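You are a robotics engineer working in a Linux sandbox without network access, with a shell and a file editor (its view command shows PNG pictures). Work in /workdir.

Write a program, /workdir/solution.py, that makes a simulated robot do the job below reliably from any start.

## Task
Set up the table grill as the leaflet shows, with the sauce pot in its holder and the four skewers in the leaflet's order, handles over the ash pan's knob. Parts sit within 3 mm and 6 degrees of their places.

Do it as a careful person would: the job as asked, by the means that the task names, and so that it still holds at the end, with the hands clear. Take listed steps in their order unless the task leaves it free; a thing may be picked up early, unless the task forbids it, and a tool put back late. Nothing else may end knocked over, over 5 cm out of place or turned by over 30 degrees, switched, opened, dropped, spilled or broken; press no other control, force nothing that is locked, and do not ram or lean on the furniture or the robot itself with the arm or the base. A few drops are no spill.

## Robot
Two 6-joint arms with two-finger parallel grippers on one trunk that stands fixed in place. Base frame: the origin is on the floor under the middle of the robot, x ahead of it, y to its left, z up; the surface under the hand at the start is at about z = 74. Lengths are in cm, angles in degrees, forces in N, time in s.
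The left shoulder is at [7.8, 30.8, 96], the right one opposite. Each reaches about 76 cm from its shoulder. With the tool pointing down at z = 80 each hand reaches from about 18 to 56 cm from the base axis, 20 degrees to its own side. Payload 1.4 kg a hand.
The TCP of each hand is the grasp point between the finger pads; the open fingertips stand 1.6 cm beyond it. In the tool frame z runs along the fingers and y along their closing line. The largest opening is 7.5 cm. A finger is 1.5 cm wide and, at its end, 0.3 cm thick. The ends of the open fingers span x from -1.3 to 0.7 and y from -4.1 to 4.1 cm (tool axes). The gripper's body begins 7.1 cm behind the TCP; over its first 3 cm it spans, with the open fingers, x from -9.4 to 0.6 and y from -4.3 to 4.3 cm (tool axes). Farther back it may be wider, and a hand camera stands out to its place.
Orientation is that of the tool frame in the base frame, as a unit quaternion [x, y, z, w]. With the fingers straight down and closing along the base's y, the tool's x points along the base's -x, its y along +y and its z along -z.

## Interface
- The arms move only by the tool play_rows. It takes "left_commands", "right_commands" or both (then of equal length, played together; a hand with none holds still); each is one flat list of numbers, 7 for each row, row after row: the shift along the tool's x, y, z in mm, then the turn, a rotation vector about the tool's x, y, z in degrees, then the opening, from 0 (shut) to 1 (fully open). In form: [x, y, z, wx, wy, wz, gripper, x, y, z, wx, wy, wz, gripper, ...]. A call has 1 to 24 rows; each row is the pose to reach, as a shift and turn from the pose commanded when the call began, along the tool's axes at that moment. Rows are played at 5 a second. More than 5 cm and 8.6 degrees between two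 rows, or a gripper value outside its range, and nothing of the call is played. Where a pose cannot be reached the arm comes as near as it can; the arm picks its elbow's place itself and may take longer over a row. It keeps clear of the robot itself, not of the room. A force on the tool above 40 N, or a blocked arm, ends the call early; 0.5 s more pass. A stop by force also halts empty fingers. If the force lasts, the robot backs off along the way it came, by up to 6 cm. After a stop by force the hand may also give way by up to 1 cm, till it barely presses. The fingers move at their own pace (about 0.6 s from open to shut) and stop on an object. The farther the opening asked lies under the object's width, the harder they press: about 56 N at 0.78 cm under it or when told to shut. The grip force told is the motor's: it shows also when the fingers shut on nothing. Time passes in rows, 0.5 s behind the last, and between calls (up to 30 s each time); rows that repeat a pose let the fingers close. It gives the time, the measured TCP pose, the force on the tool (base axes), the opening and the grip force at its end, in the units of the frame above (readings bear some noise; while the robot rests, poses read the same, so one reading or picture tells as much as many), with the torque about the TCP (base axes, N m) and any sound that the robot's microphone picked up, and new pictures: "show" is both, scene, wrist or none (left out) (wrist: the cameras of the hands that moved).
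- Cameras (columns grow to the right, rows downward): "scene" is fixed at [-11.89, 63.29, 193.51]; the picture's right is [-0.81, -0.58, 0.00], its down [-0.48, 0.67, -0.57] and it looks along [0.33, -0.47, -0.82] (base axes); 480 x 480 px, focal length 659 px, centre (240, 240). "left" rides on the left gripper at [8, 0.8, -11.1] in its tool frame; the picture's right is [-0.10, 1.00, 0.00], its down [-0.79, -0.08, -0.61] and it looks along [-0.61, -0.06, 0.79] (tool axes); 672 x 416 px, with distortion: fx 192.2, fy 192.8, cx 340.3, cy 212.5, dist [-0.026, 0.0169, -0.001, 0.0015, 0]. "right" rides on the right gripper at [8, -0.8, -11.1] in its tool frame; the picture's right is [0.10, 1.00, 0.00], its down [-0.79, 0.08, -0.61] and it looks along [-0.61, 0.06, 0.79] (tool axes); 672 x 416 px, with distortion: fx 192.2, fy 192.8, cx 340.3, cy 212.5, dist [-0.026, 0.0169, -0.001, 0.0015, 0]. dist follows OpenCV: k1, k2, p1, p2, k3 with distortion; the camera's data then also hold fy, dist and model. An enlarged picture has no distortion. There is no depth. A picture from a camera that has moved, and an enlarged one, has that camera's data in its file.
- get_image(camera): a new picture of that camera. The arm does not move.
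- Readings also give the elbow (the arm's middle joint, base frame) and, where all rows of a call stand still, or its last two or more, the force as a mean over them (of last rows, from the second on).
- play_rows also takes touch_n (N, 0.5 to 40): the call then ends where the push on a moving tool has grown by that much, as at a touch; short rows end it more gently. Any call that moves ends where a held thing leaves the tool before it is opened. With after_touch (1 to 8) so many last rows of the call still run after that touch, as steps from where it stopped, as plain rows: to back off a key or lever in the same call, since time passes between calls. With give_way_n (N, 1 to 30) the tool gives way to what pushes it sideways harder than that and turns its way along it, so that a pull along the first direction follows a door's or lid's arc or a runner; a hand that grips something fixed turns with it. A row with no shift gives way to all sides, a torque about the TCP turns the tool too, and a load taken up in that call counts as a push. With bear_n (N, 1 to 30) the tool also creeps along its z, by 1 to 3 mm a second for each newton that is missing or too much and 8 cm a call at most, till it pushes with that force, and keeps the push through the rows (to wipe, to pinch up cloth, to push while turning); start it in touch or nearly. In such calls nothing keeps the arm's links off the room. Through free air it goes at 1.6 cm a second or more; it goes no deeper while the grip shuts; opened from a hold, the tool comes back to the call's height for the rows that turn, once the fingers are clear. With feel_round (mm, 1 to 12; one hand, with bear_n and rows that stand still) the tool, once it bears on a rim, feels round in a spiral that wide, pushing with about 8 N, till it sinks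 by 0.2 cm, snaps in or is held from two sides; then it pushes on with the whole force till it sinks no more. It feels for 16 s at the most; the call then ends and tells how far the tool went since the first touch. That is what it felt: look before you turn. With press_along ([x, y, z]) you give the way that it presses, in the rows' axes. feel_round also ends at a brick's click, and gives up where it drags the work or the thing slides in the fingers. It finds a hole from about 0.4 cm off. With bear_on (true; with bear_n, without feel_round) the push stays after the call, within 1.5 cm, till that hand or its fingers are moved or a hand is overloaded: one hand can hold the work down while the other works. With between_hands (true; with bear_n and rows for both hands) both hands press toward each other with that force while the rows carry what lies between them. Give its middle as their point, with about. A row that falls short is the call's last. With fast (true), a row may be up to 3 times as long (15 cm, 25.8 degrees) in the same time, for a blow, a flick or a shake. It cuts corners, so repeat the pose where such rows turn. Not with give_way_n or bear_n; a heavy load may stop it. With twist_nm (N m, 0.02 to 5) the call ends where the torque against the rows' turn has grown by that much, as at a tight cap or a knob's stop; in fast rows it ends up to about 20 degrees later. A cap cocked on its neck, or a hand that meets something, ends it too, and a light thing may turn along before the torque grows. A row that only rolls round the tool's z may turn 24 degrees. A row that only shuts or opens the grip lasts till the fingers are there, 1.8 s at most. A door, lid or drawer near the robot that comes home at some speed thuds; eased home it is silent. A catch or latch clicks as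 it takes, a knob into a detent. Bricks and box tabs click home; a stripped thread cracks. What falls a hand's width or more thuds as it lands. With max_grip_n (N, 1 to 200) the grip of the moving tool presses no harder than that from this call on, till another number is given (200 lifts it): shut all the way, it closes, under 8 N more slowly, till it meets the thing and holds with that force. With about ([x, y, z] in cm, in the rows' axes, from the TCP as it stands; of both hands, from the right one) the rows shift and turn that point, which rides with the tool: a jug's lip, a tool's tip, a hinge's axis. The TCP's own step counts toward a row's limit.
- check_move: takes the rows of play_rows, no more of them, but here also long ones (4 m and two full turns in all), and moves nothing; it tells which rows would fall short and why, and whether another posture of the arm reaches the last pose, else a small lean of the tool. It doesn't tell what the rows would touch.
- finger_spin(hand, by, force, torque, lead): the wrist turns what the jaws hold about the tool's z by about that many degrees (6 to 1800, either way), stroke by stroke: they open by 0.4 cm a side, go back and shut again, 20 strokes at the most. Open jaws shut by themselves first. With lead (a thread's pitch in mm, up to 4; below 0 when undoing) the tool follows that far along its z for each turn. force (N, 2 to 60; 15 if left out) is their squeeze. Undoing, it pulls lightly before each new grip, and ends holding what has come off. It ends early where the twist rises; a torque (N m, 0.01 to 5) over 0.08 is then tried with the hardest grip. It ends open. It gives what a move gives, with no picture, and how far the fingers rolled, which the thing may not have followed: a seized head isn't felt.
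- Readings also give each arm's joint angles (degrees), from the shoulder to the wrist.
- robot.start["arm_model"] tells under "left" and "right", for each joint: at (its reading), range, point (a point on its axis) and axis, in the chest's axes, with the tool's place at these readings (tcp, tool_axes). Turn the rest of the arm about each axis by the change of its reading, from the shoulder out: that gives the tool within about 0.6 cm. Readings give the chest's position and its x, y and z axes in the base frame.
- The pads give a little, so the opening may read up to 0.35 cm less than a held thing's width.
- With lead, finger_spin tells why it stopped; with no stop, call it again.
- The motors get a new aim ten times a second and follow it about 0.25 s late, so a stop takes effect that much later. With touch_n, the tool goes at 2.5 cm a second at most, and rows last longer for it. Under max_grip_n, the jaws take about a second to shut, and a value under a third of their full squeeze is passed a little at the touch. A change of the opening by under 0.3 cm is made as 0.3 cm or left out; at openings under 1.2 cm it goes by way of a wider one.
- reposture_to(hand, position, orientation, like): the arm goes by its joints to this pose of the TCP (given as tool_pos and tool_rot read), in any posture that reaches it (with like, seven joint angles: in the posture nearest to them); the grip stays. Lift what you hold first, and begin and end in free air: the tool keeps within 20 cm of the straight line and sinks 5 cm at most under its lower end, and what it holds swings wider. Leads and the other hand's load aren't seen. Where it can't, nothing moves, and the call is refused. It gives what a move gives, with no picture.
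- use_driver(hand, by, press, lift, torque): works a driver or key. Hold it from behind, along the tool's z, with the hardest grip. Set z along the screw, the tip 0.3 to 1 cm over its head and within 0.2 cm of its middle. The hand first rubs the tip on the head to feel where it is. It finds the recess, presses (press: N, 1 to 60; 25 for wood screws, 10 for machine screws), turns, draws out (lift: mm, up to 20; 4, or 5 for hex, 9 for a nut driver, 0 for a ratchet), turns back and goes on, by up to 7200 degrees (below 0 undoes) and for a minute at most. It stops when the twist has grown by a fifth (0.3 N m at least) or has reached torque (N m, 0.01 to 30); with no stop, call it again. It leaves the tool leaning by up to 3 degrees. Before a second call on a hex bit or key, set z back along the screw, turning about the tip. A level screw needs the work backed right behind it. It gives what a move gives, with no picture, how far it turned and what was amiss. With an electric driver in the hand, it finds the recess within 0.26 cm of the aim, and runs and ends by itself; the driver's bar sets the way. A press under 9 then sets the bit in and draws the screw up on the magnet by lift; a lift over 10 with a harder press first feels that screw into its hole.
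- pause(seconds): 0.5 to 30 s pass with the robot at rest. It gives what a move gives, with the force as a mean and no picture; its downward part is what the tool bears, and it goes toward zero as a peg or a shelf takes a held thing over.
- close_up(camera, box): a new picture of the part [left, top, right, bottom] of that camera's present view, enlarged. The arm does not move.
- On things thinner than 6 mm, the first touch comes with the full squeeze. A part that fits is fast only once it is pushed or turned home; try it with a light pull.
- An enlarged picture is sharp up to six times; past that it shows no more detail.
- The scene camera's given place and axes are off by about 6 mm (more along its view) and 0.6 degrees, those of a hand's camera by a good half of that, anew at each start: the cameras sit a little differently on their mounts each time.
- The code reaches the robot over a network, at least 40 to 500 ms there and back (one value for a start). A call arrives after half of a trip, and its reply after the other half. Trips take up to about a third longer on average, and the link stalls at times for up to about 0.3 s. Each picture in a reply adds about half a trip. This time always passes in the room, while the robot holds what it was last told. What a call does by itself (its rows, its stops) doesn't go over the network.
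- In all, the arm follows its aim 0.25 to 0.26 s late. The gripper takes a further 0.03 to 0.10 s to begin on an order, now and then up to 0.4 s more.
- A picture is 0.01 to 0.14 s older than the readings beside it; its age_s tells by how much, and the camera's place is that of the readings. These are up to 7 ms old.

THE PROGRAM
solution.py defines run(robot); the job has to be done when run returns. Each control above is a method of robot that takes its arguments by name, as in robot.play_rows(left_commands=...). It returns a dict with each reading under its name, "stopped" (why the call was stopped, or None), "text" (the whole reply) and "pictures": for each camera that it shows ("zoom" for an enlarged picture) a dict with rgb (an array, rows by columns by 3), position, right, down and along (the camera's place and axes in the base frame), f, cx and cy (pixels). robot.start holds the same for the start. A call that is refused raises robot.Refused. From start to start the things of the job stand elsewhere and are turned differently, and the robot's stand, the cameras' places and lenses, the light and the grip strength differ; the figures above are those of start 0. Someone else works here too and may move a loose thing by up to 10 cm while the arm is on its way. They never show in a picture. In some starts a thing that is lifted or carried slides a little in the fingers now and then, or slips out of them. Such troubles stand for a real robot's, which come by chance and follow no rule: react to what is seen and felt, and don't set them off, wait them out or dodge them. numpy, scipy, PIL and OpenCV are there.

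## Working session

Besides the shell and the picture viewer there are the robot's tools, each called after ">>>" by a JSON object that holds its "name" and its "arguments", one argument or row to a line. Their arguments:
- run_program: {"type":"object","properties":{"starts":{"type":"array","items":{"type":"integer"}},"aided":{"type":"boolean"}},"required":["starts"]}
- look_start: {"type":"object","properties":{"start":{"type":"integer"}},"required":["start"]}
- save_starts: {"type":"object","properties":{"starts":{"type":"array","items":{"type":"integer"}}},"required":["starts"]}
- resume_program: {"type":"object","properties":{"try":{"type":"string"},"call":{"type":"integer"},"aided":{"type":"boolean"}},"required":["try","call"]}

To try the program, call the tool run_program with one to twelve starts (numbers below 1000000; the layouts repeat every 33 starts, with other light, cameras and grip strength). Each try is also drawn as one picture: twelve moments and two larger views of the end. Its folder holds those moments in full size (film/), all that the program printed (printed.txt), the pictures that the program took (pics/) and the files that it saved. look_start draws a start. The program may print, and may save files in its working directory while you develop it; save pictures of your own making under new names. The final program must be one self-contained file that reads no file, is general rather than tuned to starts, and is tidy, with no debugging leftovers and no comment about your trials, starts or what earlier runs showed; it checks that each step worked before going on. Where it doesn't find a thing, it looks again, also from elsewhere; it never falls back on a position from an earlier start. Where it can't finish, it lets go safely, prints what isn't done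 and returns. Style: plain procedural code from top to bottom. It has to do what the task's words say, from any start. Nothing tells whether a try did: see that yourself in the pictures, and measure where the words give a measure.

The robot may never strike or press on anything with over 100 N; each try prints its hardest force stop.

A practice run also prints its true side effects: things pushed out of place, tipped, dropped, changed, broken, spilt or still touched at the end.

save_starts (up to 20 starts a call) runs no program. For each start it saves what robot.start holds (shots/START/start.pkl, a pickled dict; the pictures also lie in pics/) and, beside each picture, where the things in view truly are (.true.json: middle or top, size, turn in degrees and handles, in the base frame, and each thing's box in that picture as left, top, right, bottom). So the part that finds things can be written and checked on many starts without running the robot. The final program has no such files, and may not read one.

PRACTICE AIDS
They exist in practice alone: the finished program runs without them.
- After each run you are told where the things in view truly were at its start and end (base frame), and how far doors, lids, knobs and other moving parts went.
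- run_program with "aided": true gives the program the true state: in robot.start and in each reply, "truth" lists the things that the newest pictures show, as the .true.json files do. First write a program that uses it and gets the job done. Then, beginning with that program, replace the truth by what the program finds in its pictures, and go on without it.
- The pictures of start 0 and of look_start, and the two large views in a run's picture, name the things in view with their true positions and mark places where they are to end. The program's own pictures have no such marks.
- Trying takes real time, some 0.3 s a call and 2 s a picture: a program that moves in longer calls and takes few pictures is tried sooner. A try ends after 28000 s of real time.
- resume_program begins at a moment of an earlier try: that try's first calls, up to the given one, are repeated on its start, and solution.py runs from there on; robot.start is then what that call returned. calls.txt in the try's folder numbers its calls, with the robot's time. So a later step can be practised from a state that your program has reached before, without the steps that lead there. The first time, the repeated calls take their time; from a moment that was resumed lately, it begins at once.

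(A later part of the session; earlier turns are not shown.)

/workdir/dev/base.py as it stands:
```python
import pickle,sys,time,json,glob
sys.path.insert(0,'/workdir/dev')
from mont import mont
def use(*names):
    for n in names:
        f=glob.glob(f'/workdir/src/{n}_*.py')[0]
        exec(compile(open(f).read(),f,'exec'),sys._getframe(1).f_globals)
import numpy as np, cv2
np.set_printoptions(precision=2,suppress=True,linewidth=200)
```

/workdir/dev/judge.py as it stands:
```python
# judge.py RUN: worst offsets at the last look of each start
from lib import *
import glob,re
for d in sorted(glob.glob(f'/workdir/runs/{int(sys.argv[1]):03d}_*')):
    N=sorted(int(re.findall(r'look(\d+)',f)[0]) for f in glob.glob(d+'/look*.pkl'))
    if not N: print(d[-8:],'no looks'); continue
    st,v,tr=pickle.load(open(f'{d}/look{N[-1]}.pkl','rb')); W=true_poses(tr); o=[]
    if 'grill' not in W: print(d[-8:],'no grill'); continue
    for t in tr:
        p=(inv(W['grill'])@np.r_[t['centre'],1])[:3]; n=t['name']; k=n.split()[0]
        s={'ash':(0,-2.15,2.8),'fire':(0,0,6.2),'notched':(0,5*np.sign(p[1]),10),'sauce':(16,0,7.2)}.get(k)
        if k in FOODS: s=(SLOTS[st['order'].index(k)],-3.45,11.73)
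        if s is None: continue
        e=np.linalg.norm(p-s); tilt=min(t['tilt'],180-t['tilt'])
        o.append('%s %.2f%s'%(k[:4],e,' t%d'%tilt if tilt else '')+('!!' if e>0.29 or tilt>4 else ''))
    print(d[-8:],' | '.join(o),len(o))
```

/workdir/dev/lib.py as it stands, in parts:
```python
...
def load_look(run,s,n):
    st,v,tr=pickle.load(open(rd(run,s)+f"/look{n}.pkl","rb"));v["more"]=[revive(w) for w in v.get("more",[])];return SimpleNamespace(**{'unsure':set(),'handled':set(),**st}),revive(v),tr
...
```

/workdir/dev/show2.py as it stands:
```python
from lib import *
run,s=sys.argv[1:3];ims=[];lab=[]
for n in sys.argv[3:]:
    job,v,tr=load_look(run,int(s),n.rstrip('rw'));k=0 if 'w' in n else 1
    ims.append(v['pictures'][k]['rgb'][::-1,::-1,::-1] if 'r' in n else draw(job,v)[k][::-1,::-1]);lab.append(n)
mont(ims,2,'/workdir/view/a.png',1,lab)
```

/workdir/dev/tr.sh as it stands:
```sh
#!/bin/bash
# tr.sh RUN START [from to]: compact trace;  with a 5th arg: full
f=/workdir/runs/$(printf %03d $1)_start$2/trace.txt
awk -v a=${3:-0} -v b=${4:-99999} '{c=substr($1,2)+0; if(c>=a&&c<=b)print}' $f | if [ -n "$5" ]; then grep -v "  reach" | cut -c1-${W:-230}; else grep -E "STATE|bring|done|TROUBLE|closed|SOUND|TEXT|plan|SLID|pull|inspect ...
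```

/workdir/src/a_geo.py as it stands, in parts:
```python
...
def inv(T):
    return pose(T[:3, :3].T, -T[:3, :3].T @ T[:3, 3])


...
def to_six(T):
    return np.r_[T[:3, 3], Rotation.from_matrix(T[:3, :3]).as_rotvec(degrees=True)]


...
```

```bash
cd /workdir/dev; ./py judge.py 35 2>&1 | tail -30; ./tr.sh 35 122 | sed -n '/STATE first rail/,$p' | head -60 | cut -c1-140
```

```text
start122 ash 0.17 | fire 0.14 | notc 0.28 t8!! | notc 2.88 t5!! | saus 49.71!! | maiz 45.93 t22!! | pepp 47.10!! | chee 34.59!! | sauc 0.14 9
start131 ash 0.05 | fire 0.05 | notc 0.16 | notc 0.11 | saus 0.04 | maiz 0.07 | pepp 0.05 | chee 0.07 | sauc 0.07 9
start132 ash 0.23 | fire 0.02 | notc 0.07 | notc 0.13 | saus 0.12 | maiz 0.16 | pepp 0.12 | chee 0.06 | sauc 0.19 9
start133 ash 0.07 | fire 0.17 | notc 0.14 | notc 0.09 | saus 0.08 | maiz 0.13 | pepp 0.15 | chee 0.17 | sauc 0.17 9
start134 ash 0.11 | fire 0.08 | notc 0.07 | notc 0.06 | saus 0.12 | maiz 0.13 | pepp 0.07 | chee 0.21 | sauc 0.06 9
start135 ash 0.19 | fire 0.13 | notc 0.07 | notc 0.04 | saus 0.13 | maiz 0.10 | pepp 0.07 | chee 0.12 | sauc 0.13 9
start136 ash 0.16 | fire 0.07 | notc 0.11 | notc 0.08 | saus 0.17 | maiz 0.12 | pepp 0.12 | chee 0.14 | sauc 0.23 9
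start137 ash 0.05 | fire 0.09 | notc 0.09 | notc 0.09 | saus 0.11 | maiz 0.14 | pepp 0.15 | chee 0.12 | sauc 0.21 9
start138 ash 0.11 | fire 0.08 | notc 0.04 | notc 0.15 | saus 0.04 | maiz 0.07 | pepp 0.07 | chee 0.06 | sauc 0.25 9
start139 ash 0.22 | fire 0.08 | notc 0.04 | notc 0.13 | saus 0.12 | maiz 0.09 | pepp 0.15 | chee 0.06 | sauc 0.09 9
start140 ash 0.17 | fire 0.08 | notc 0.13 | notc 0.07 | saus 0.08 | maiz 0.06 | pepp 0.04 | chee 0.13 | sauc 0.19 9
start143 ash 0.06 | fire 0.10 | notc 0.01 | notc 0.16 | saus 0.12 | maiz 0.26 | pepp 0.04 | chee 0.03 | sauc 0.19 9
[317 783 874] STATE first rail
[317 783 874] bring first rail 1.17 left 15 True
[331 821 899] closed first rail 0.28 [ 0.01 -0.15  0.12  0.18 -0.48 -0.09]
[365 890 982]   SLID first rail [0.39 0.63 0.33 0.33] [ 1.15 -0.01  1.58  0.01 -0.57 -0.07]
[378 910 1012] TEXT ['stopped in row 12 (left hand): the force on the tool passed its limit at 40 N (the readings are from after the stop); 
[378 914 1012] TROUBLE the left arm was stopped: stopped in row 12 (left hand): the force on the tool passed its limit at 40 N (the readings
[380 921 1016] STATE first rail
[380 921 1016] bring first rail 2.58 left 15 True
[394 946 1039]   SLID first rail [0.29 0.48 0.35 0.29] [ 0.4   0.03  0.9  -0.19 -0.83  0.13]
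[402 960 1053]   SLID first rail [0.29 0.49 0.38 0.38] [ 0.83 -0.01  1.06 -0.01 -0.47  0.01]
[410 973 1068]   SLID first rail [0.28 0.49 0.39 0.33] [ 0.87  0.03  1.05 -0.21 -0.46  0.19]
[420 994 1086]   SLID first rail [0.34 0.53 0.29 0.3 ] [ 0.66 -0.06  0.66  0.49 -0.21 -0.36]
[420 994 1086] TROUBLE the first rail does not go into its place 
[444 1052 1126] STATE first rail
[444 1052 1127] bring first rail 1.47 left 16 True
[448 1062 1134] TROUBLE the first rail is not seen where it was 
[450 1070 1138] STATE first rail
[466 1099 1163] STATE first rail
[466 1099 1164] bring first rail 2.00 left 3 True
[470 1110 1173] TROUBLE the first rail is not seen where it was 
[472 1119 1178] STATE first rail
[482 1136 1194] STATE first rail
[482 1136 1194] STATE second rail
[482 1136 1194] bring second rail 1.17 left 15 True
[495 1167 1217] closed second rail 0.28 [-0.16  0.01 -0.06  0.56 -0.13  0.36]
[530 1242 1313] done second rail [ 0.19 -0.11  0.2   3.  ]
[530 1242 1313] STATE second rail
[530 1242 1313] STATE pot
[530 1242 1313] bring pot 0.50 right 1 True
[546 1289 1345] closed pot 4.80 [ 0.22 -0.01  0.11  0.27 -0.04  0.16]
[584 1367 1432] done pot [0.02 0.11 0.1  0.69]
[584 1367 1432] STATE second rail
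[616 1450 1515] closed second rail 0.78 [ 0.11 -0.14  0.06 -0.01  0.32  0.2 ]
[617 1452 1517] TROUBLE the fingers did not get the second rail 
[619 1458 1521] STATE second rail
[637 1496 1558] closed second rail 0.79 [-0.05  0.06 -0.14 -0.19 -0.14  0.23]
[638 1498 1559] TROUBLE the fingers did not get the second rail 
[640 1504 1563] STATE second rail
[640 1504 1563] STATE pot
[640 1504 1563] STATE sausage
[665 1569 1612] inspected ash p [ 0.16 -0.01 -0.    0.09] grate [0.1  0.01 0.1  0.17] secon [0.05 0.21 0.08 7.1 ] pot [0.02 0.1  0.07 1.13]
[665 1569 1612] STATE first rail
[726 1723 1713] TROUBLE the first rail is not to be found 
[726 1723 1713] STATE first rail
[784 1863 1804] TROUBLE the first rail is not to be found 
[784 1863 1804] STATE first rail
[844 2007 1903] TROUBLE the first rail is not to be found 
[844 2007 1903] STATE first rail
[903 2148 1994] TROUBLE the first rail is not to be found 
[903 2148 1994] STATE first rail
[922 2194 2023] STATE first rail
[922 2194 2023] bring first rail 2.37 left 4 True
[928 2204 2034] TROUBLE the first rail is not seen where it was 
[930 2215 2039] STATE first rail
[990 2362 2135] TROUBLE the first rail is not to be found 
```

```bash
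cd /workdir/dev; W=230 ./tr.sh 35 122 331 484 f | grep -E "look|home|SLID|RIVAL|TROUB|SOUND" | sed -e 's/corr [0-9. ]*//' -e 's/\(sausa\|peppe\|maize\|chees\|leafl\|skewe\) [0-9./]* //g' | cut -c1-190 | head -62
```

```text
[340 840 922] look 55 lr *grill 0.66/6742 *first 0.34/4189 
[346 855 939] look 56 lr *grill 0.66/5532 *first 0.33/3769  | first rail true [-0.07 -5.03 10.3 ] err [-0.07 -0.12  2.49] yaw -0.2 tilt 2 est 1.7
[346 855 939] home grill first rail 3.25 [0.23 0.77]
[351 864 950] look 57 lr *grill 0.67/5503 *first 0.31/3759 
[351 864 950] home grill first rail 3.25 [0.17 0.14]
[355 871 960] look 58 lr *grill 0.66/5705 *first 0.42/3695  | first rail true [ 0.11 -4.9  10.  ] err [-0.01 -0.12  2.24] yaw -0.0 tilt 0 est 0.7
[355 871 960] home grill first rail 1.25 [0.1  1.11]
[359 878 969] look 59 lr *grill 0.69/5586 *first 0.42/3755  | first rail true [-0.03 -4.94 10.5 ] err [ 0.02 -0.09  2.05] yaw 0.2 tilt 1 est 0.9
[359 878 969] home grill first rail 3.25 [0.06 0.85]
[365 890 982]   SLID first rail [0.39 0.63 0.33 0.33] [ 1.15 -0.01  1.58  0.01 -0.57 -0.07]
[365 890 983] look 60 lr *grill 0.66/6830 *first 0.73/3585  | first rail true [-0.07 -5.03 11.2 ] err [ 0.08 -0.05  0.06] yaw 0.1 tilt 1 est 0.4
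[365 890 983] home grill first rail 3.25 [0.09 2.06]
[369 897 991] look 61 lr *grill 0.72/6193 *first 0.70/3784  | first rail true [ 0.02 -5.08 12.9 ] err [ 0.08 -0.08  0.09] yaw -0.0 tilt 0 est 0.3
[369 897 991] home grill first rail 3.25 [0.19 0.27]
[373 904 1000] look 62 lr *grill 0.67/6919 *first 0.73/3630  | first rail true [ 0.06 -4.99 11.2 ] err [-0.01 -0.07  0.09] yaw 0.1 tilt 1 est 0.8
[373 904 1000] home grill first rail 1.25 [0.09 0.2 ]
[377 910 1008] look 63 lr *grill 0.66/7065 *first 0.77/3618  | first rail true [-0.12 -4.9  10.3 ] err [ 0.06 -0.06  0.12] yaw 0.1 tilt 0 est 0.4
[377 910 1008] home grill first rail 0.35 [0.08 0.12]
[378 914 1012] TROUBLE the left arm was stopped: stopped in row 12 (left hand): the force on the tool passed its limit at 40 N (the readings are from after the stop); the commanded pose is n
[385 927 1023] look 64 lr *grill 0.67/6286 *first 0.35/3825 
[390 939 1032] look 65 lr *grill 0.65/6141 *first 0.31/3819 
[390 939 1032] home grill first rail 3.25 [0.14 0.02]
[394 946 1039]   SLID first rail [0.29 0.48 0.35 0.29] [ 0.4   0.03  0.9  -0.19 -0.83  0.13]
[394 946 1039] look 66 lr *grill 0.65/7086 *first 0.54/3690  | first rail true [ 0.02 -5.08 10.  ] err [-0.11 -0.02 -0.05] yaw -0.1 tilt 4 est 0.2
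[394 946 1039] home grill first rail 1.25 [0.14 1.32]
[398 953 1046] look 67 lr *grill 0.64/6534 *first 0.33/3936 
[398 953 1046] home grill first rail 3.25 [0.03 0.04]
[402 960 1053]   SLID first rail [0.29 0.49 0.38 0.38] [ 0.83 -0.01  1.06 -0.01 -0.47  0.01]
[402 960 1054] look 68 lr *grill 0.65/7586 *first 0.56/3750  | first rail true [ 0.02 -5.08 10.  ] err [-0.16  0.06 -0.1 ] yaw -0.0 tilt 4 est 0.1
[402 960 1054] home grill first rail 1.25 [0.14 1.37]
[406 967 1061] look 69 lr *grill 0.65/6581 *first 0.29/4015 
[406 967 1061] home grill first rail 3.25 [0.17 0.16]
[410 973 1068]   SLID first rail [0.28 0.49 0.39 0.33] [ 0.87  0.03  1.05 -0.21 -0.46  0.19]
[410 973 1068] look 70 lr *grill 0.63/7575 *first 0.58/3726  | first rail true [ 0.02 -5.08 10.  ] err [-0.13  0.   -0.07] yaw -0.1 tilt 4 est 0.4
[410 973 1068] home grill first rail 1.25 [0.15 1.35]
[416 988 1079] look 71 lr *grill 0.65/6710 *first 0.26/3951 
[416 988 1079] home grill first rail 3.25 [0.15 0.27]
[420 994 1086]   SLID first rail [0.34 0.53 0.29 0.3 ] [ 0.66 -0.06  0.66  0.49 -0.21 -0.36]
[420 994 1086] look 72 lr *grill 0.68/7141 *first 0.63/3789  | first rail true [ 0.02 -5.08 10.  ] err [ 0.04 -0.28  0.14] yaw -0.1 tilt 4 est 0.7
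[420 994 1086] home grill first rail 1.25 [0.38 1.13]
[420 994 1086] TROUBLE the first rail does not go into its place 
[427 1016 1099] look 73 l *rail  0.51/653 *first 0.02/2096 
[431 1026 1107] look 74 l *rail  0.47/654 *first 0.03/2093 
[431 1026 1107] home rail stand first rail 3.25 [0.17 0.21]
[434 1032 1111] look 75 l *rail  0.51/626 *first 0.03/2092 
[434 1032 1111] home rail stand first rail 1.25 [0.15 0.05]
[437 1037 1115] look 76 l *rail  0.52/637 *first 0.02/2079 
[437 1037 1115] home rail stand first rail 0.35 [0.17 0.08]
[444 1052 1126] look 77 l *rail  0.53/538 *first 0.34/2025 
[448 1062 1134] look 78 l *first 0.24/1558 
[448 1062 1134] TROUBLE the first rail is not seen where it was 
[470 1110 1172] look 79 l rail  0.22/769 *first 0.24/1748 
[470 1110 1173] TROUBLE the first rail is not seen where it was 
```

```bash
cd /workdir/dev; cat > /tmp/q.py <<'E'
from lib import *
for n in (54,55,60,63,64,66,73):
    job,v,tr=load_look(35,122,n); print(n,job.reply['left_opening'],job.reply['left_gripper_force'],job.reply['left_force'],np.round(to_six(inv(job.place['first rail'])),2))
E
./py /tmp/q.py; W=150 ./tr.sh 35 122 444 484 f | grep -E "locate|STATE"; ./py show2.py 35 122 55 63 64 54
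```

```text
54 2.21 0.0 [-0.1, -0.3, -0.6] [-0.04 -2.35 -0.24 -1.57 -0.02 -0.05]
55 0.21 53.5 [-0.4, 0.2, -2.2] [ -0.05  -0.01   5.05  -0.06 145.3    0.04]
60 0.21 53.0 [-0.9, 1.5, -2.0] [ -0.03   0.01   7.43  -0.04 143.3    0.23]
63 0.21 53.5 [0.6, -0.6, -2.7] [  0.01   0.01   7.46   0.12 144.4    0.14]
64 0.0 39.6 [1.8, -1.7, 1.1] [  0.05   0.01   7.58   0.15 143.27   0.18]
66 0.0 39.2 [-2.6, 1.7, -1.5] [ -0.13  -0.02   8.54   0.16 144.12  -0.23]
73 0.0 39.3 [-0.3, -0.8, -0.7] [  0.2    0.04  12.13   0.31 145.03   0.22]
[444 1052 1126] STATE first rail
[448 1062 1134]   locate first rail share 0.36 colour 0.50 length 1525 [43.68 34.85 74.45] 7
[448 1062 1134]   locate first rail share 0.00 colour 0.50 length 0 [ 40.75 -11.65  80.93] -64
[448 1062 1134]   locate first rail share 0.00 colour 0.50 length 0 [49.7 -7.2 80.9] -64
[450 1070 1138] STATE first rail
[456 1080 1147]   locate first rail share 0.41 colour 0.50 length 2178 [43.23 34.64 74.45] 9
[456 1080 1147]   locate first rail share 0.00 colour 0.50 length 0 [ 40.71 -11.63  80.92] -63
[456 1080 1147]   locate first rail share 0.42 colour 0.50 length 786 [49.91 -6.85 80.9 ] -62
[461 1090 1155]   locate first rail share 0.40 colour 0.50 length 1861 [43.61 34.29 74.45] 8
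[461 1090 1155]   locate first rail share 0.00 colour 0.50 length 0 [ 40.57 -11.24  80.92] -64
[461 1090 1155]   locate first rail share 0.47 colour 0.50 length 54 [49.74 -6.69 80.9 ] -64
[466 1099 1163]   locate first rail share 0.51 colour 0.50 length 2164 [43.34 34.82 74.45] 9
[466 1099 1163] STATE first rail
[470 1110 1173]   locate rail stand share 0.48 colour 0.59 length 1792 [46.66 31.9  73.99] 8
[470 1110 1173]   locate rail stand share 0.50 colour 0.56 length 1301 [39.81 31.02 74.  ] 8
[470 1110 1173]   locate rail stand share 0.51 colour 0.59 length 1336 [44.02 31.63 74.  ] 8
[470 1110 1173]   locate first rail share 0.47 colour 0.50 length 1440 [44.71 34.98 74.4 ] 9
[470 1110 1173]   locate first rail share 0.00 colour 0.50 length 0 [ 40.75 -11.7   80.91] -63
[470 1110 1173]   locate first rail share 0.00 colour 0.50 length 0 [49.68 -7.2  80.89] -63
[472 1119 1178] STATE first rail
[477 1127 1185]   locate first rail share 0.45 colour 0.50 length 2033 [43.89 34.75 74.39] 9
[477 1127 1185]   locate first rail share 0.00 colour 0.50 length 0 [ 40.75 -11.79  80.91] -64
[477 1127 1185]   locate first rail share 0.42 colour 0.50 length 760 [49.95 -7.04 80.89] -63
[482 1136 1194]   locate first rail share 0.38 colour 0.50 length 1833 [44.19 34.38 74.4 ] 8
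[482 1136 1194]   locate first rail share 0.00 colour 0.50 length 0 [ 40.63 -11.25  80.92] -64
[482 1136 1194]   locate first rail share 0.51 colour 0.50 length 114 [49.82 -6.79 80.89] -65
[482 1136 1194] STATE first rail
[482 1136 1194] STATE second rail
```

View /workdir/view/a.png

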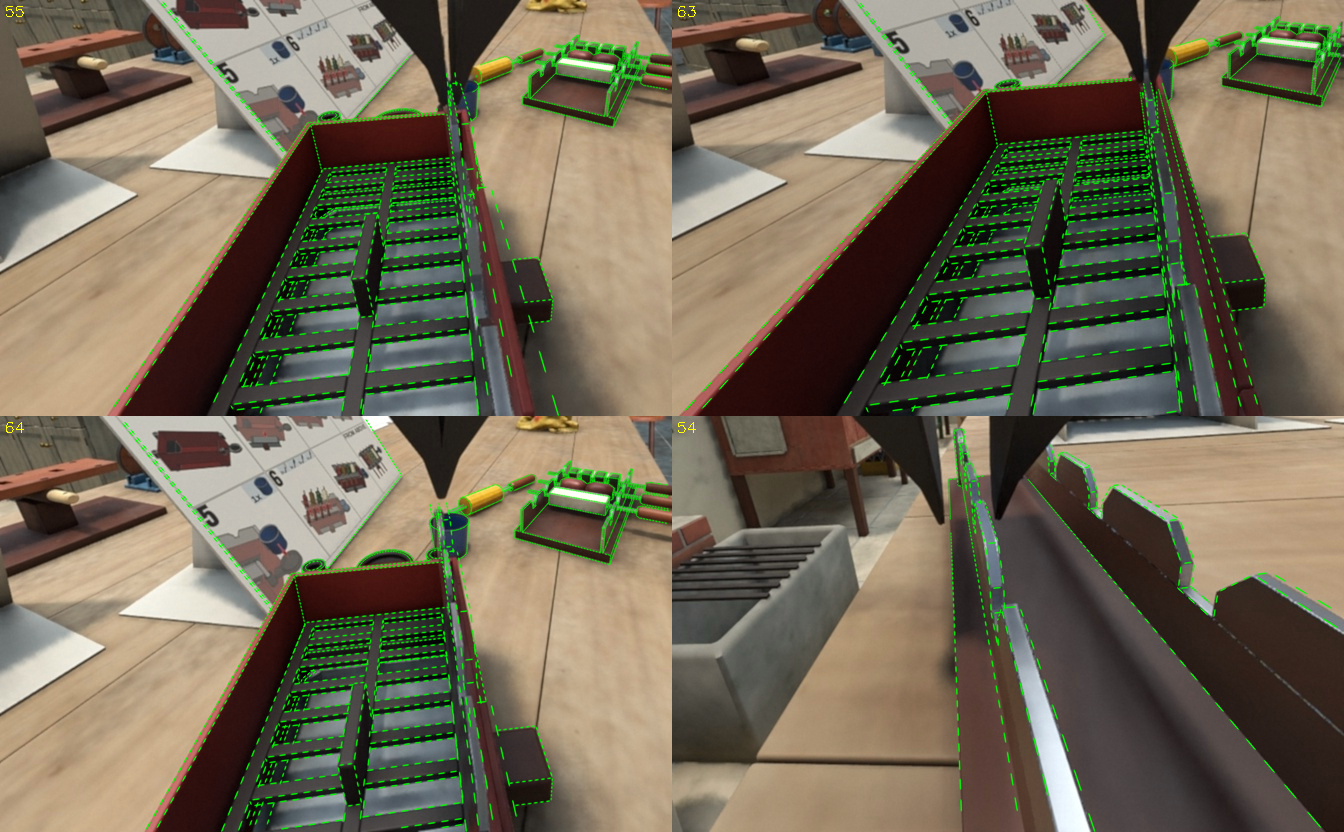

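```bash
cd /workdir/dev; grep -n -A14 "row 1 steps" ../runs/035_start136/trace.txt | cut -c1-170 | head -24; c=$(grep "grate does not go" ../runs/035_start136/trace.txt | sed 's/\[\([0-9]*\).*/\1/'); W=250 ./tr.sh 35 136 $((c-62)) $((c+3)) f | grep -E "look|home|SLID|RIVAL|bring|closed" | sed -e 's/corr [0-9. ]*//' -e 's/\(sausa\|peppe\|maize\|chees\|leafl\|skewe\) [0-9./]* //g' | cut -c1-160 | head -24; cat ../runs/03[2-5]_*/trace.txt | awk '/locate (first|second) rail/ && substr($1,2)+0<30 {print $8, $12}' | sort -n | awk '{a[NR]=$0} END {for(i=1;i<=NR;i+=int(NR/24)) printf "%s; ", a[i]}'
```

```text
348:[482 1122 1252] TROUBLE row 1 steps farther than a row can; nothing moved Traceback (most recent call last):
349-  File "solution.py", line 2320, in tried
350-    action(job, *arguments, **options)
351-    ~~~~~~^^^^^^^^^^^^^^^^^^^^^^^^^^^^
352-  File "solution.py", line 2331, in work
353-    if not next_step(job):
354-           ~~~~~~~~~^^^^^
355-  File "solution.py", line 2284, in next_step
356-    bring(job, name)
357-    ~~~~~^^^^^^^^^^^
358-  File "solution.py", line 2233, in bring
359-    pick(job, hand, name, grasp)
360-    ~~~~^^^^^^^^^^^^^^^^^^^^^^^^
361-  File "solution.py", line 1861, in pick
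362-    close_on(job, hand, name, grasp)
--
387:Refused: row 1 steps farther than a row can; nothing moved
388-
389-[482 1122 1252] STATE pot
390-[482 1122 1252] bring pot 2.38 right 29 True
391-[489 1144 1269]   register 0 0.76 [-0.03  0.28  0.11 -0.22  0.14 -0.12]
392-[489 1144 1269] look 82 r corr 0.38 1.1 *pot 0.76/1303 peppe 0.39/1041 
393-[490 1150 1272]   reach [0.19 0.15] [-0.14  0.11 -0.13]
394-[492 1150 1273] look 83 r corr 0.10 0.1 *pot 0.71/1425 peppe 0.38/826 
[285 708 777] look 45 r *grate 0.83/13778 
[288 714 783] look 46 r *grate 0.84/13879 
[288 714 783] home grate None 3.60 [0.23 0.07]
[293 726 792] look 47 r *grate 0.84/14402 first 0.47/908 
[293 726 792] home grate None 0 [0.15 0.03]
[294 729 793] closed grate 0.78 [-0.09  0.11  0.02 -0.04 -0.15  0.16]
[303 748 821] look 48 rl *grill 0.65/7303 *grate 0.67/21693 secon 0.39/462  | grate true [ -0.58 -11.47  13.4 ] err [ 0.02 -0.    0.21] yaw 0.1 tilt 2 est 2.9
[310 768 841] look 49 rl *grill 0.69/4654 *grate 0.72/21478  | grate true [-0.14 -0.07 11.3 ] err [-0.02 -0.04  0.07] yaw 0.1 tilt 1 est 0.6
[310 768 841] home grill grate 5.60 [0.2 0.5]
[314 774 851] look 50 rl *grill 0.72/5870 *grate 0.78/20895  | grate true [ 0.08  0.5  10.7 ] err [-0.03 -0.1  -0.1 ] yaw 0.1 tilt 1 est 1.2
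[314 774 851] home grill grate 3.60 [0.42 0.97]
[318 781 861] look 51 rl *grill 0.73/4091 *grate 0.75/20984  | grate true [ 0.01  0.19 11.7 ] err [ 0.04 -0.15 -0.01] yaw 0.0 tilt 1 est 0.4
[318 781 861] home grill grate 5.60 [0.09 0.12]
[322 787 871] look 52 rl *grill 0.71/5079 *grate 0.78/21022  | grate true [ 0.32  0.7  10.7 ] err [-0.06 -0.22 -0.13] yaw 0.1 tilt 1 est 1.6
[322 787 871] home grill grate 3.60 [0.58 0.98]
[326 794 882] look 53 rl *grill 0.73/3972 *grate 0.75/21038  | grate true [ 0.01  0.19 11.6 ] err [-0.05 -0.05 -0.05] yaw -0.1 tilt 1 est 0.6
[326 794 882] home grill grate 5.60 [0.15 0.29]
[330 801 892] look 54 rl *grill 0.74/4935 *grate 0.84/21073  | grate true [ 0.19  0.67 10.7 ] err [-0.03 -0.1   0.08] yaw -0.1 tilt 1 est 1.3
[330 801 892] home grill grate 3.60 [0.61 1.13]
[335 810 904] look 55 rl *grill 0.73/4037 *grate 0.85/20756  | grate true [ 0.27  0.04 11.5 ] err [-0.04 -0.05  0.12] yaw -0.1 tilt 0 est 0.1
[335 810 904] home grill grate 5.60 [0.26 0.17]
[340 819 914] look 56 rl *grill 0.72/3387 *grate 0.85/20772  | grate true [ 0.1   0.14 11.7 ] err [ 0.01 -0.1   0.09] yaw -0.1 tilt 0 est 0.2
[340 819 914] home grill grate 5.60 [0.15 0.05]
[344 825 923] look 57 rl *grill 0.72/5230 *grate 0.79/20833  | grate true [ 0.1   0.72 10.6 ] err [ 0.   -0.12 -0.08] yaw 0.1 tilt 2 est 1.9
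0.57 1577; 0.68 2242; 0.72 2686; 0.73 2372; 0.73 2662; 0.74 1678; 0.74 2689; 0.74 3977; 0.75 2663; 0.76 1856; 0.76 2710; 0.77 1771; 0.77 2982; 0.77 3458; 0.78 2151; 0.78 2530; 0.78 3197; 0.79 2038; 0.79 2425; 0.80 2034; 0.81 1997; 0.81 2475; 0.82 2512; 0.84 1647; 
```

```bash
cd /workdir && wc -l src/*.py && cat src/h_move.py
```

```text
    80 src/a_geo.py
    80 src/b_shape.py
   126 src/c_things.py
   214 src/d_fit.py
    92 src/e_arm.py
   346 src/f_see.py
   363 src/g_plan.py
   166 src/h_move.py
   324 src/i_look.py
   367 src/j_work.py
   172 src/z_run.py
  2330 total
# ---------------------------------------------------------------- moving the arms
#
# job.aim[hand] is the pose last commanded. The joints stick within a band round their command; rocking the command across
# that band, by FRICTION degrees either way, makes them follow its middle.

FRICTION = np.array([0.45, 1.2, -1.0, -0.85, 0.62, 0.6])


def held_by(job, hand):
    return next((name for name in job.on if job.on[name] == hand), None)


def play(job, hand, aims, **options):
    """Command these poses, one row each; a call that is stopped raises RuntimeError."""
    for first in range(0, len(aims), 24):
        batch = aims[first:first + 24]
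        rows = [np.r_[to_six(inv(job.aim[hand]) @ T) * [10, 10, 10, 1, 1, 1], job.opening[hand] / 7.5] for T in batch]
        job.reply = job.robot.play_rows(**{hand + "_commands": np.ravel(rows).tolist()}, **options)
        job.aim[hand] = read_pose(job.reply, hand) if "out of reach" in job.reply["text"] else batch[-1]
        if job.reply["stopped"]:
            job.aim[hand], load = read_pose(job.reply, hand), held_by(job, hand)
            if load and "left the tool" in job.reply["stopped"]:
                lose(job, load)
            raise RuntimeError(f"the {hand} arm was stopped: {job.reply['stopped']}")


def aim_for(job, hand, T):
    """The command that brings the tool truly to this pose, or near it within the joints' limits."""
    return tool_at(hand, np.clip(joints_to(job, hand, T), LOW + 2, HIGH - 2))


def between(A, B, pace, turn):
    distance, angle = gap(A, B)
    count = int(max(distance / pace, angle / turn)) + 1
    return [blend(A, B, (k + 1) / count) for k in range(count)]


def rocked(hand, aims, sizes):
    signs = np.where(np.arange(len(aims)) % 4 < 2, 1.0, -1.0)
    band = FRICTION * [1, max(np.hypot(aims[-1][0, 3] - 6, aims[-1][1, 3] - 30 * SIDE[hand]) / 44, 1), 1, 1, 1, 1]
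    return [tool_at(hand, joints_for(hand, T) + sign * size * band) for T, sign, size in zip(aims, signs, sizes)] + aims[-1:]


def settle(job, hand):
    """Bring a hand in free air to rest in the middle of its joints' bands."""
    play(job, hand, rocked(hand, [job.aim[hand]] * 14, np.linspace(1.7, 0.9, 14)))
    job.aim[hand] = read_pose(job.reply, hand)


def glide_to_aim(job, hand, aim, pace=0.3):
    path = between(job.aim[hand], aim, pace, 3 * pace)
    play(job, hand, rocked(hand, path + [aim] * 12, np.r_[np.full(len(path), 1.25), np.linspace(1.5, 0.9, 12)]))


def glide(job, hand, T, pace=0.3):
    """Move the tool slowly and exactly along a straight line to a true pose."""
    glide_to_aim(job, hand, aim_for(job, hand, T), pace)


def miss(job, hand, T):
    """How far the ends of the load, or the fingertips, are from where this pose of the tool has them: sideways and in height."""
    load, points = held_by(job, hand), np.array([(1.0, 1, 0), (1, -1, 0), (-1, 1, 0), (-1, -1, 0)]) * 3
    if load:
        points = carry(job.place[load], SHAPES[load]["middle"] + points * np.ptp(SHAPES[load]["corners"], axis=0) / 7)
    off = carry(tool_pose(job, hand), points) - carry(T, points)
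    return np.array([np.linalg.norm(off[:, :2], axis=1).max(), np.abs(off[:, 2]).max()])


def reach(job, hand, T, within, tries=4):
    """Glide to a true pose and take up what the joints lag behind, unless something holds the hand back."""
    for turn in range(tries):
        glide(job, hand, T, 0.5 if gap(tool_pose(job, hand), T)[0] > 3 else 0.3)
        x, y, z = read_pose(job.reply, hand)[:3, 3] - job.aim[hand][:3, 3]
        TRACE('  reach', miss(job, hand, T), read_pose(job.reply, hand)[:3, 3] - job.aim[hand][:3, 3])
        held_back = np.linalg.norm([x, y, max(z, -0.2 * z)]) > 0.9 and headroom(job, hand, tool_pose(job, hand)[None], 0.4)[0] < 0.4
        if np.all(miss(job, hand, T) < within) or held_back:
            break
        job.aim[hand] = blend(job.aim[hand], read_pose(job.reply, hand), 0.7 if turn == 0 else 0.5)


def ease(job, hand, T):
    """Move a few millimetres to a true pose, rocking hardly more than the joints' bands take up."""
    for _ in range(4):
        aim = aim_for(job, hand, T) @ inv(read_pose(job.reply, hand)) @ job.aim[hand]
        aims = [blend(job.aim[hand], aim, min(k / 5, 1)) for k in range(1, 11)]
        play(job, hand, rocked(hand, aims, np.linspace(1.1, 0.9, 10)))
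        TRACE('  ease', miss(job, hand, T), (tool_pose(job, hand)[:3, 3] - T[:3, 3]) @ where(job, "grill")[:3, :3])
        if np.all(miss(job, hand, T) < (0.1, 0.15)):
            break


def set_fingers(job, hand, opening, force=60):
    job.opening[hand] = opening
    play(job, hand, [job.aim[hand]] * 3, max_grip_n=force)
    return job.reply[hand + "_opening"]


def hand_points(job, hand):
    load = held_by(job, hand)
    return np.vstack([BODY, finger_points(7.5)] + ([carry(job.place[load], SKIN[load])] if load else []))


def headroom(job, hand, tools, margin):
    """For each pose of the tool, how high the hand and its load are over what stands within a margin of them."""
    points = spread_out(tools, hand_points(job, hand))
    return (points[..., 2] - under(relief(standing(job), margin), points)).min(1)


def aim_over(job, hand, T):
    """A command for a pose on the way; where the arm is too short for it, it swings up so that nothing hangs any lower."""
    q, points = np.clip(joints_to(job, hand, T), LOW + 2, HIGH - 2), hand_points(job, hand)
    for _ in range(3):
        q[1] -= max(np.max(carry(T, points)[:, 2] - carry(corrected(hand, job.error[hand], q), points)[:, 2]), 0)
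    return tool_at(hand, q)


def travel(job, hand, T):
    """Take the hand and what it holds to a true pose, over everything that stands in the way."""
    a, b = joints_to(job, hand, tool_pose(job, hand)), joints_to(job, hand, T)
    path = np.array([corrected(hand, job.error[hand], q) for q in np.linspace(a, b, int(np.abs(b - a).max() / 2.5) + 2)])
    lifts = np.maximum((6.0 if held_by(job, hand) in FOODS else 4.5) - headroom(job, hand, path, 2.4), 0)
    lifts = np.minimum(np.maximum.accumulate(lifts), np.maximum.accumulate(lifts[::-1])[::-1])
    steps = np.abs(np.arange(len(path))[:, None] - np.arange(len(path)))
    lifts = np.maximum((lifts - np.maximum(steps - 3, 0)).max(1), 0)
    aims = [job.aim[hand]]
    for k, P in enumerate([shift(0, 0, lift) @ P for lift, P in zip(lifts, path)] + [T]):
        aims += between(aims[-1], aim_over(job, hand, P), 2.0 if k in (0, len(path)) else 3.0, 6.0)
        aims += aims[-1:] * 2 * (k in (0, len(path) - 1))
    job.travelled.add(hand)
    play(job, hand, aims[1:])


WORKSPACE = wire([box(-12, 18, -14, 7, 2, 15)], 7)
OPEN_HAND = hull(hand_solids(7.5, 0.5))


def overlooks(job, hand, T):
    """Whether the empty hand in this pose is out of the way and its camera has the whole grill in plain view."""
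    if "grill" not in job.place or held_by(job, hand) or T[1, 3] * SIDE[hand] < 41 or T[2, 3] < 97:
        return False
    camera, points = T @ job.mount[hand], carry(where(job, "grill"), WORKSPACE)
    return np.mean(in_frame(job.lens[hand], carry(inv(camera), points), 25) & ~hidden(camera[:3, 3], points, [(OPEN_HAND, T)])) > 0.9


def stand_by(job, hand):
    """Take a hand out of the other's way, if it can be to where it overlooks the grill."""
    if overlooks(job, hand, tool_pose(job, hand)):
        return
    side, best = SIDE[hand], aimed(hand, (22, 50 * SIDE[hand], 100))
    tools = np.array([shift(x, 46 * side, z) @ spin(2, -side * heading) @ spin(0, -side * lean) @ spin(1, -tilt) @ DOWN
                      for x in (24, 30, 36) for z in (102, 107) for heading in (-20, 0, 20, 40)
                      for lean in (0, 15) for tilt in (10, 25, 40)])
    costs = reach_cost(job, hand, tools, 0) - (tools @ job.mount[hand])[:, 2, 3] / 5
    costs[headroom(job, hand, tools, 4) <= 5] = np.inf
    for k in np.argsort(costs)[:np.isfinite(costs).sum()]:
        if overlooks(job, hand, tools[k] @ spin(1, -3)) and overlooks(job, hand, tools[k] @ spin(1, 3)):
            best = tools[k]
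            break
    if np.any(np.array(gap(tool_pose(job, hand), best)) > (5, 10)):
        travel(job, hand, best)


def go(job, hand, T):
    stand_by(job, OTHER[hand])
    travel(job, hand, T)
    settle(job, hand)
```

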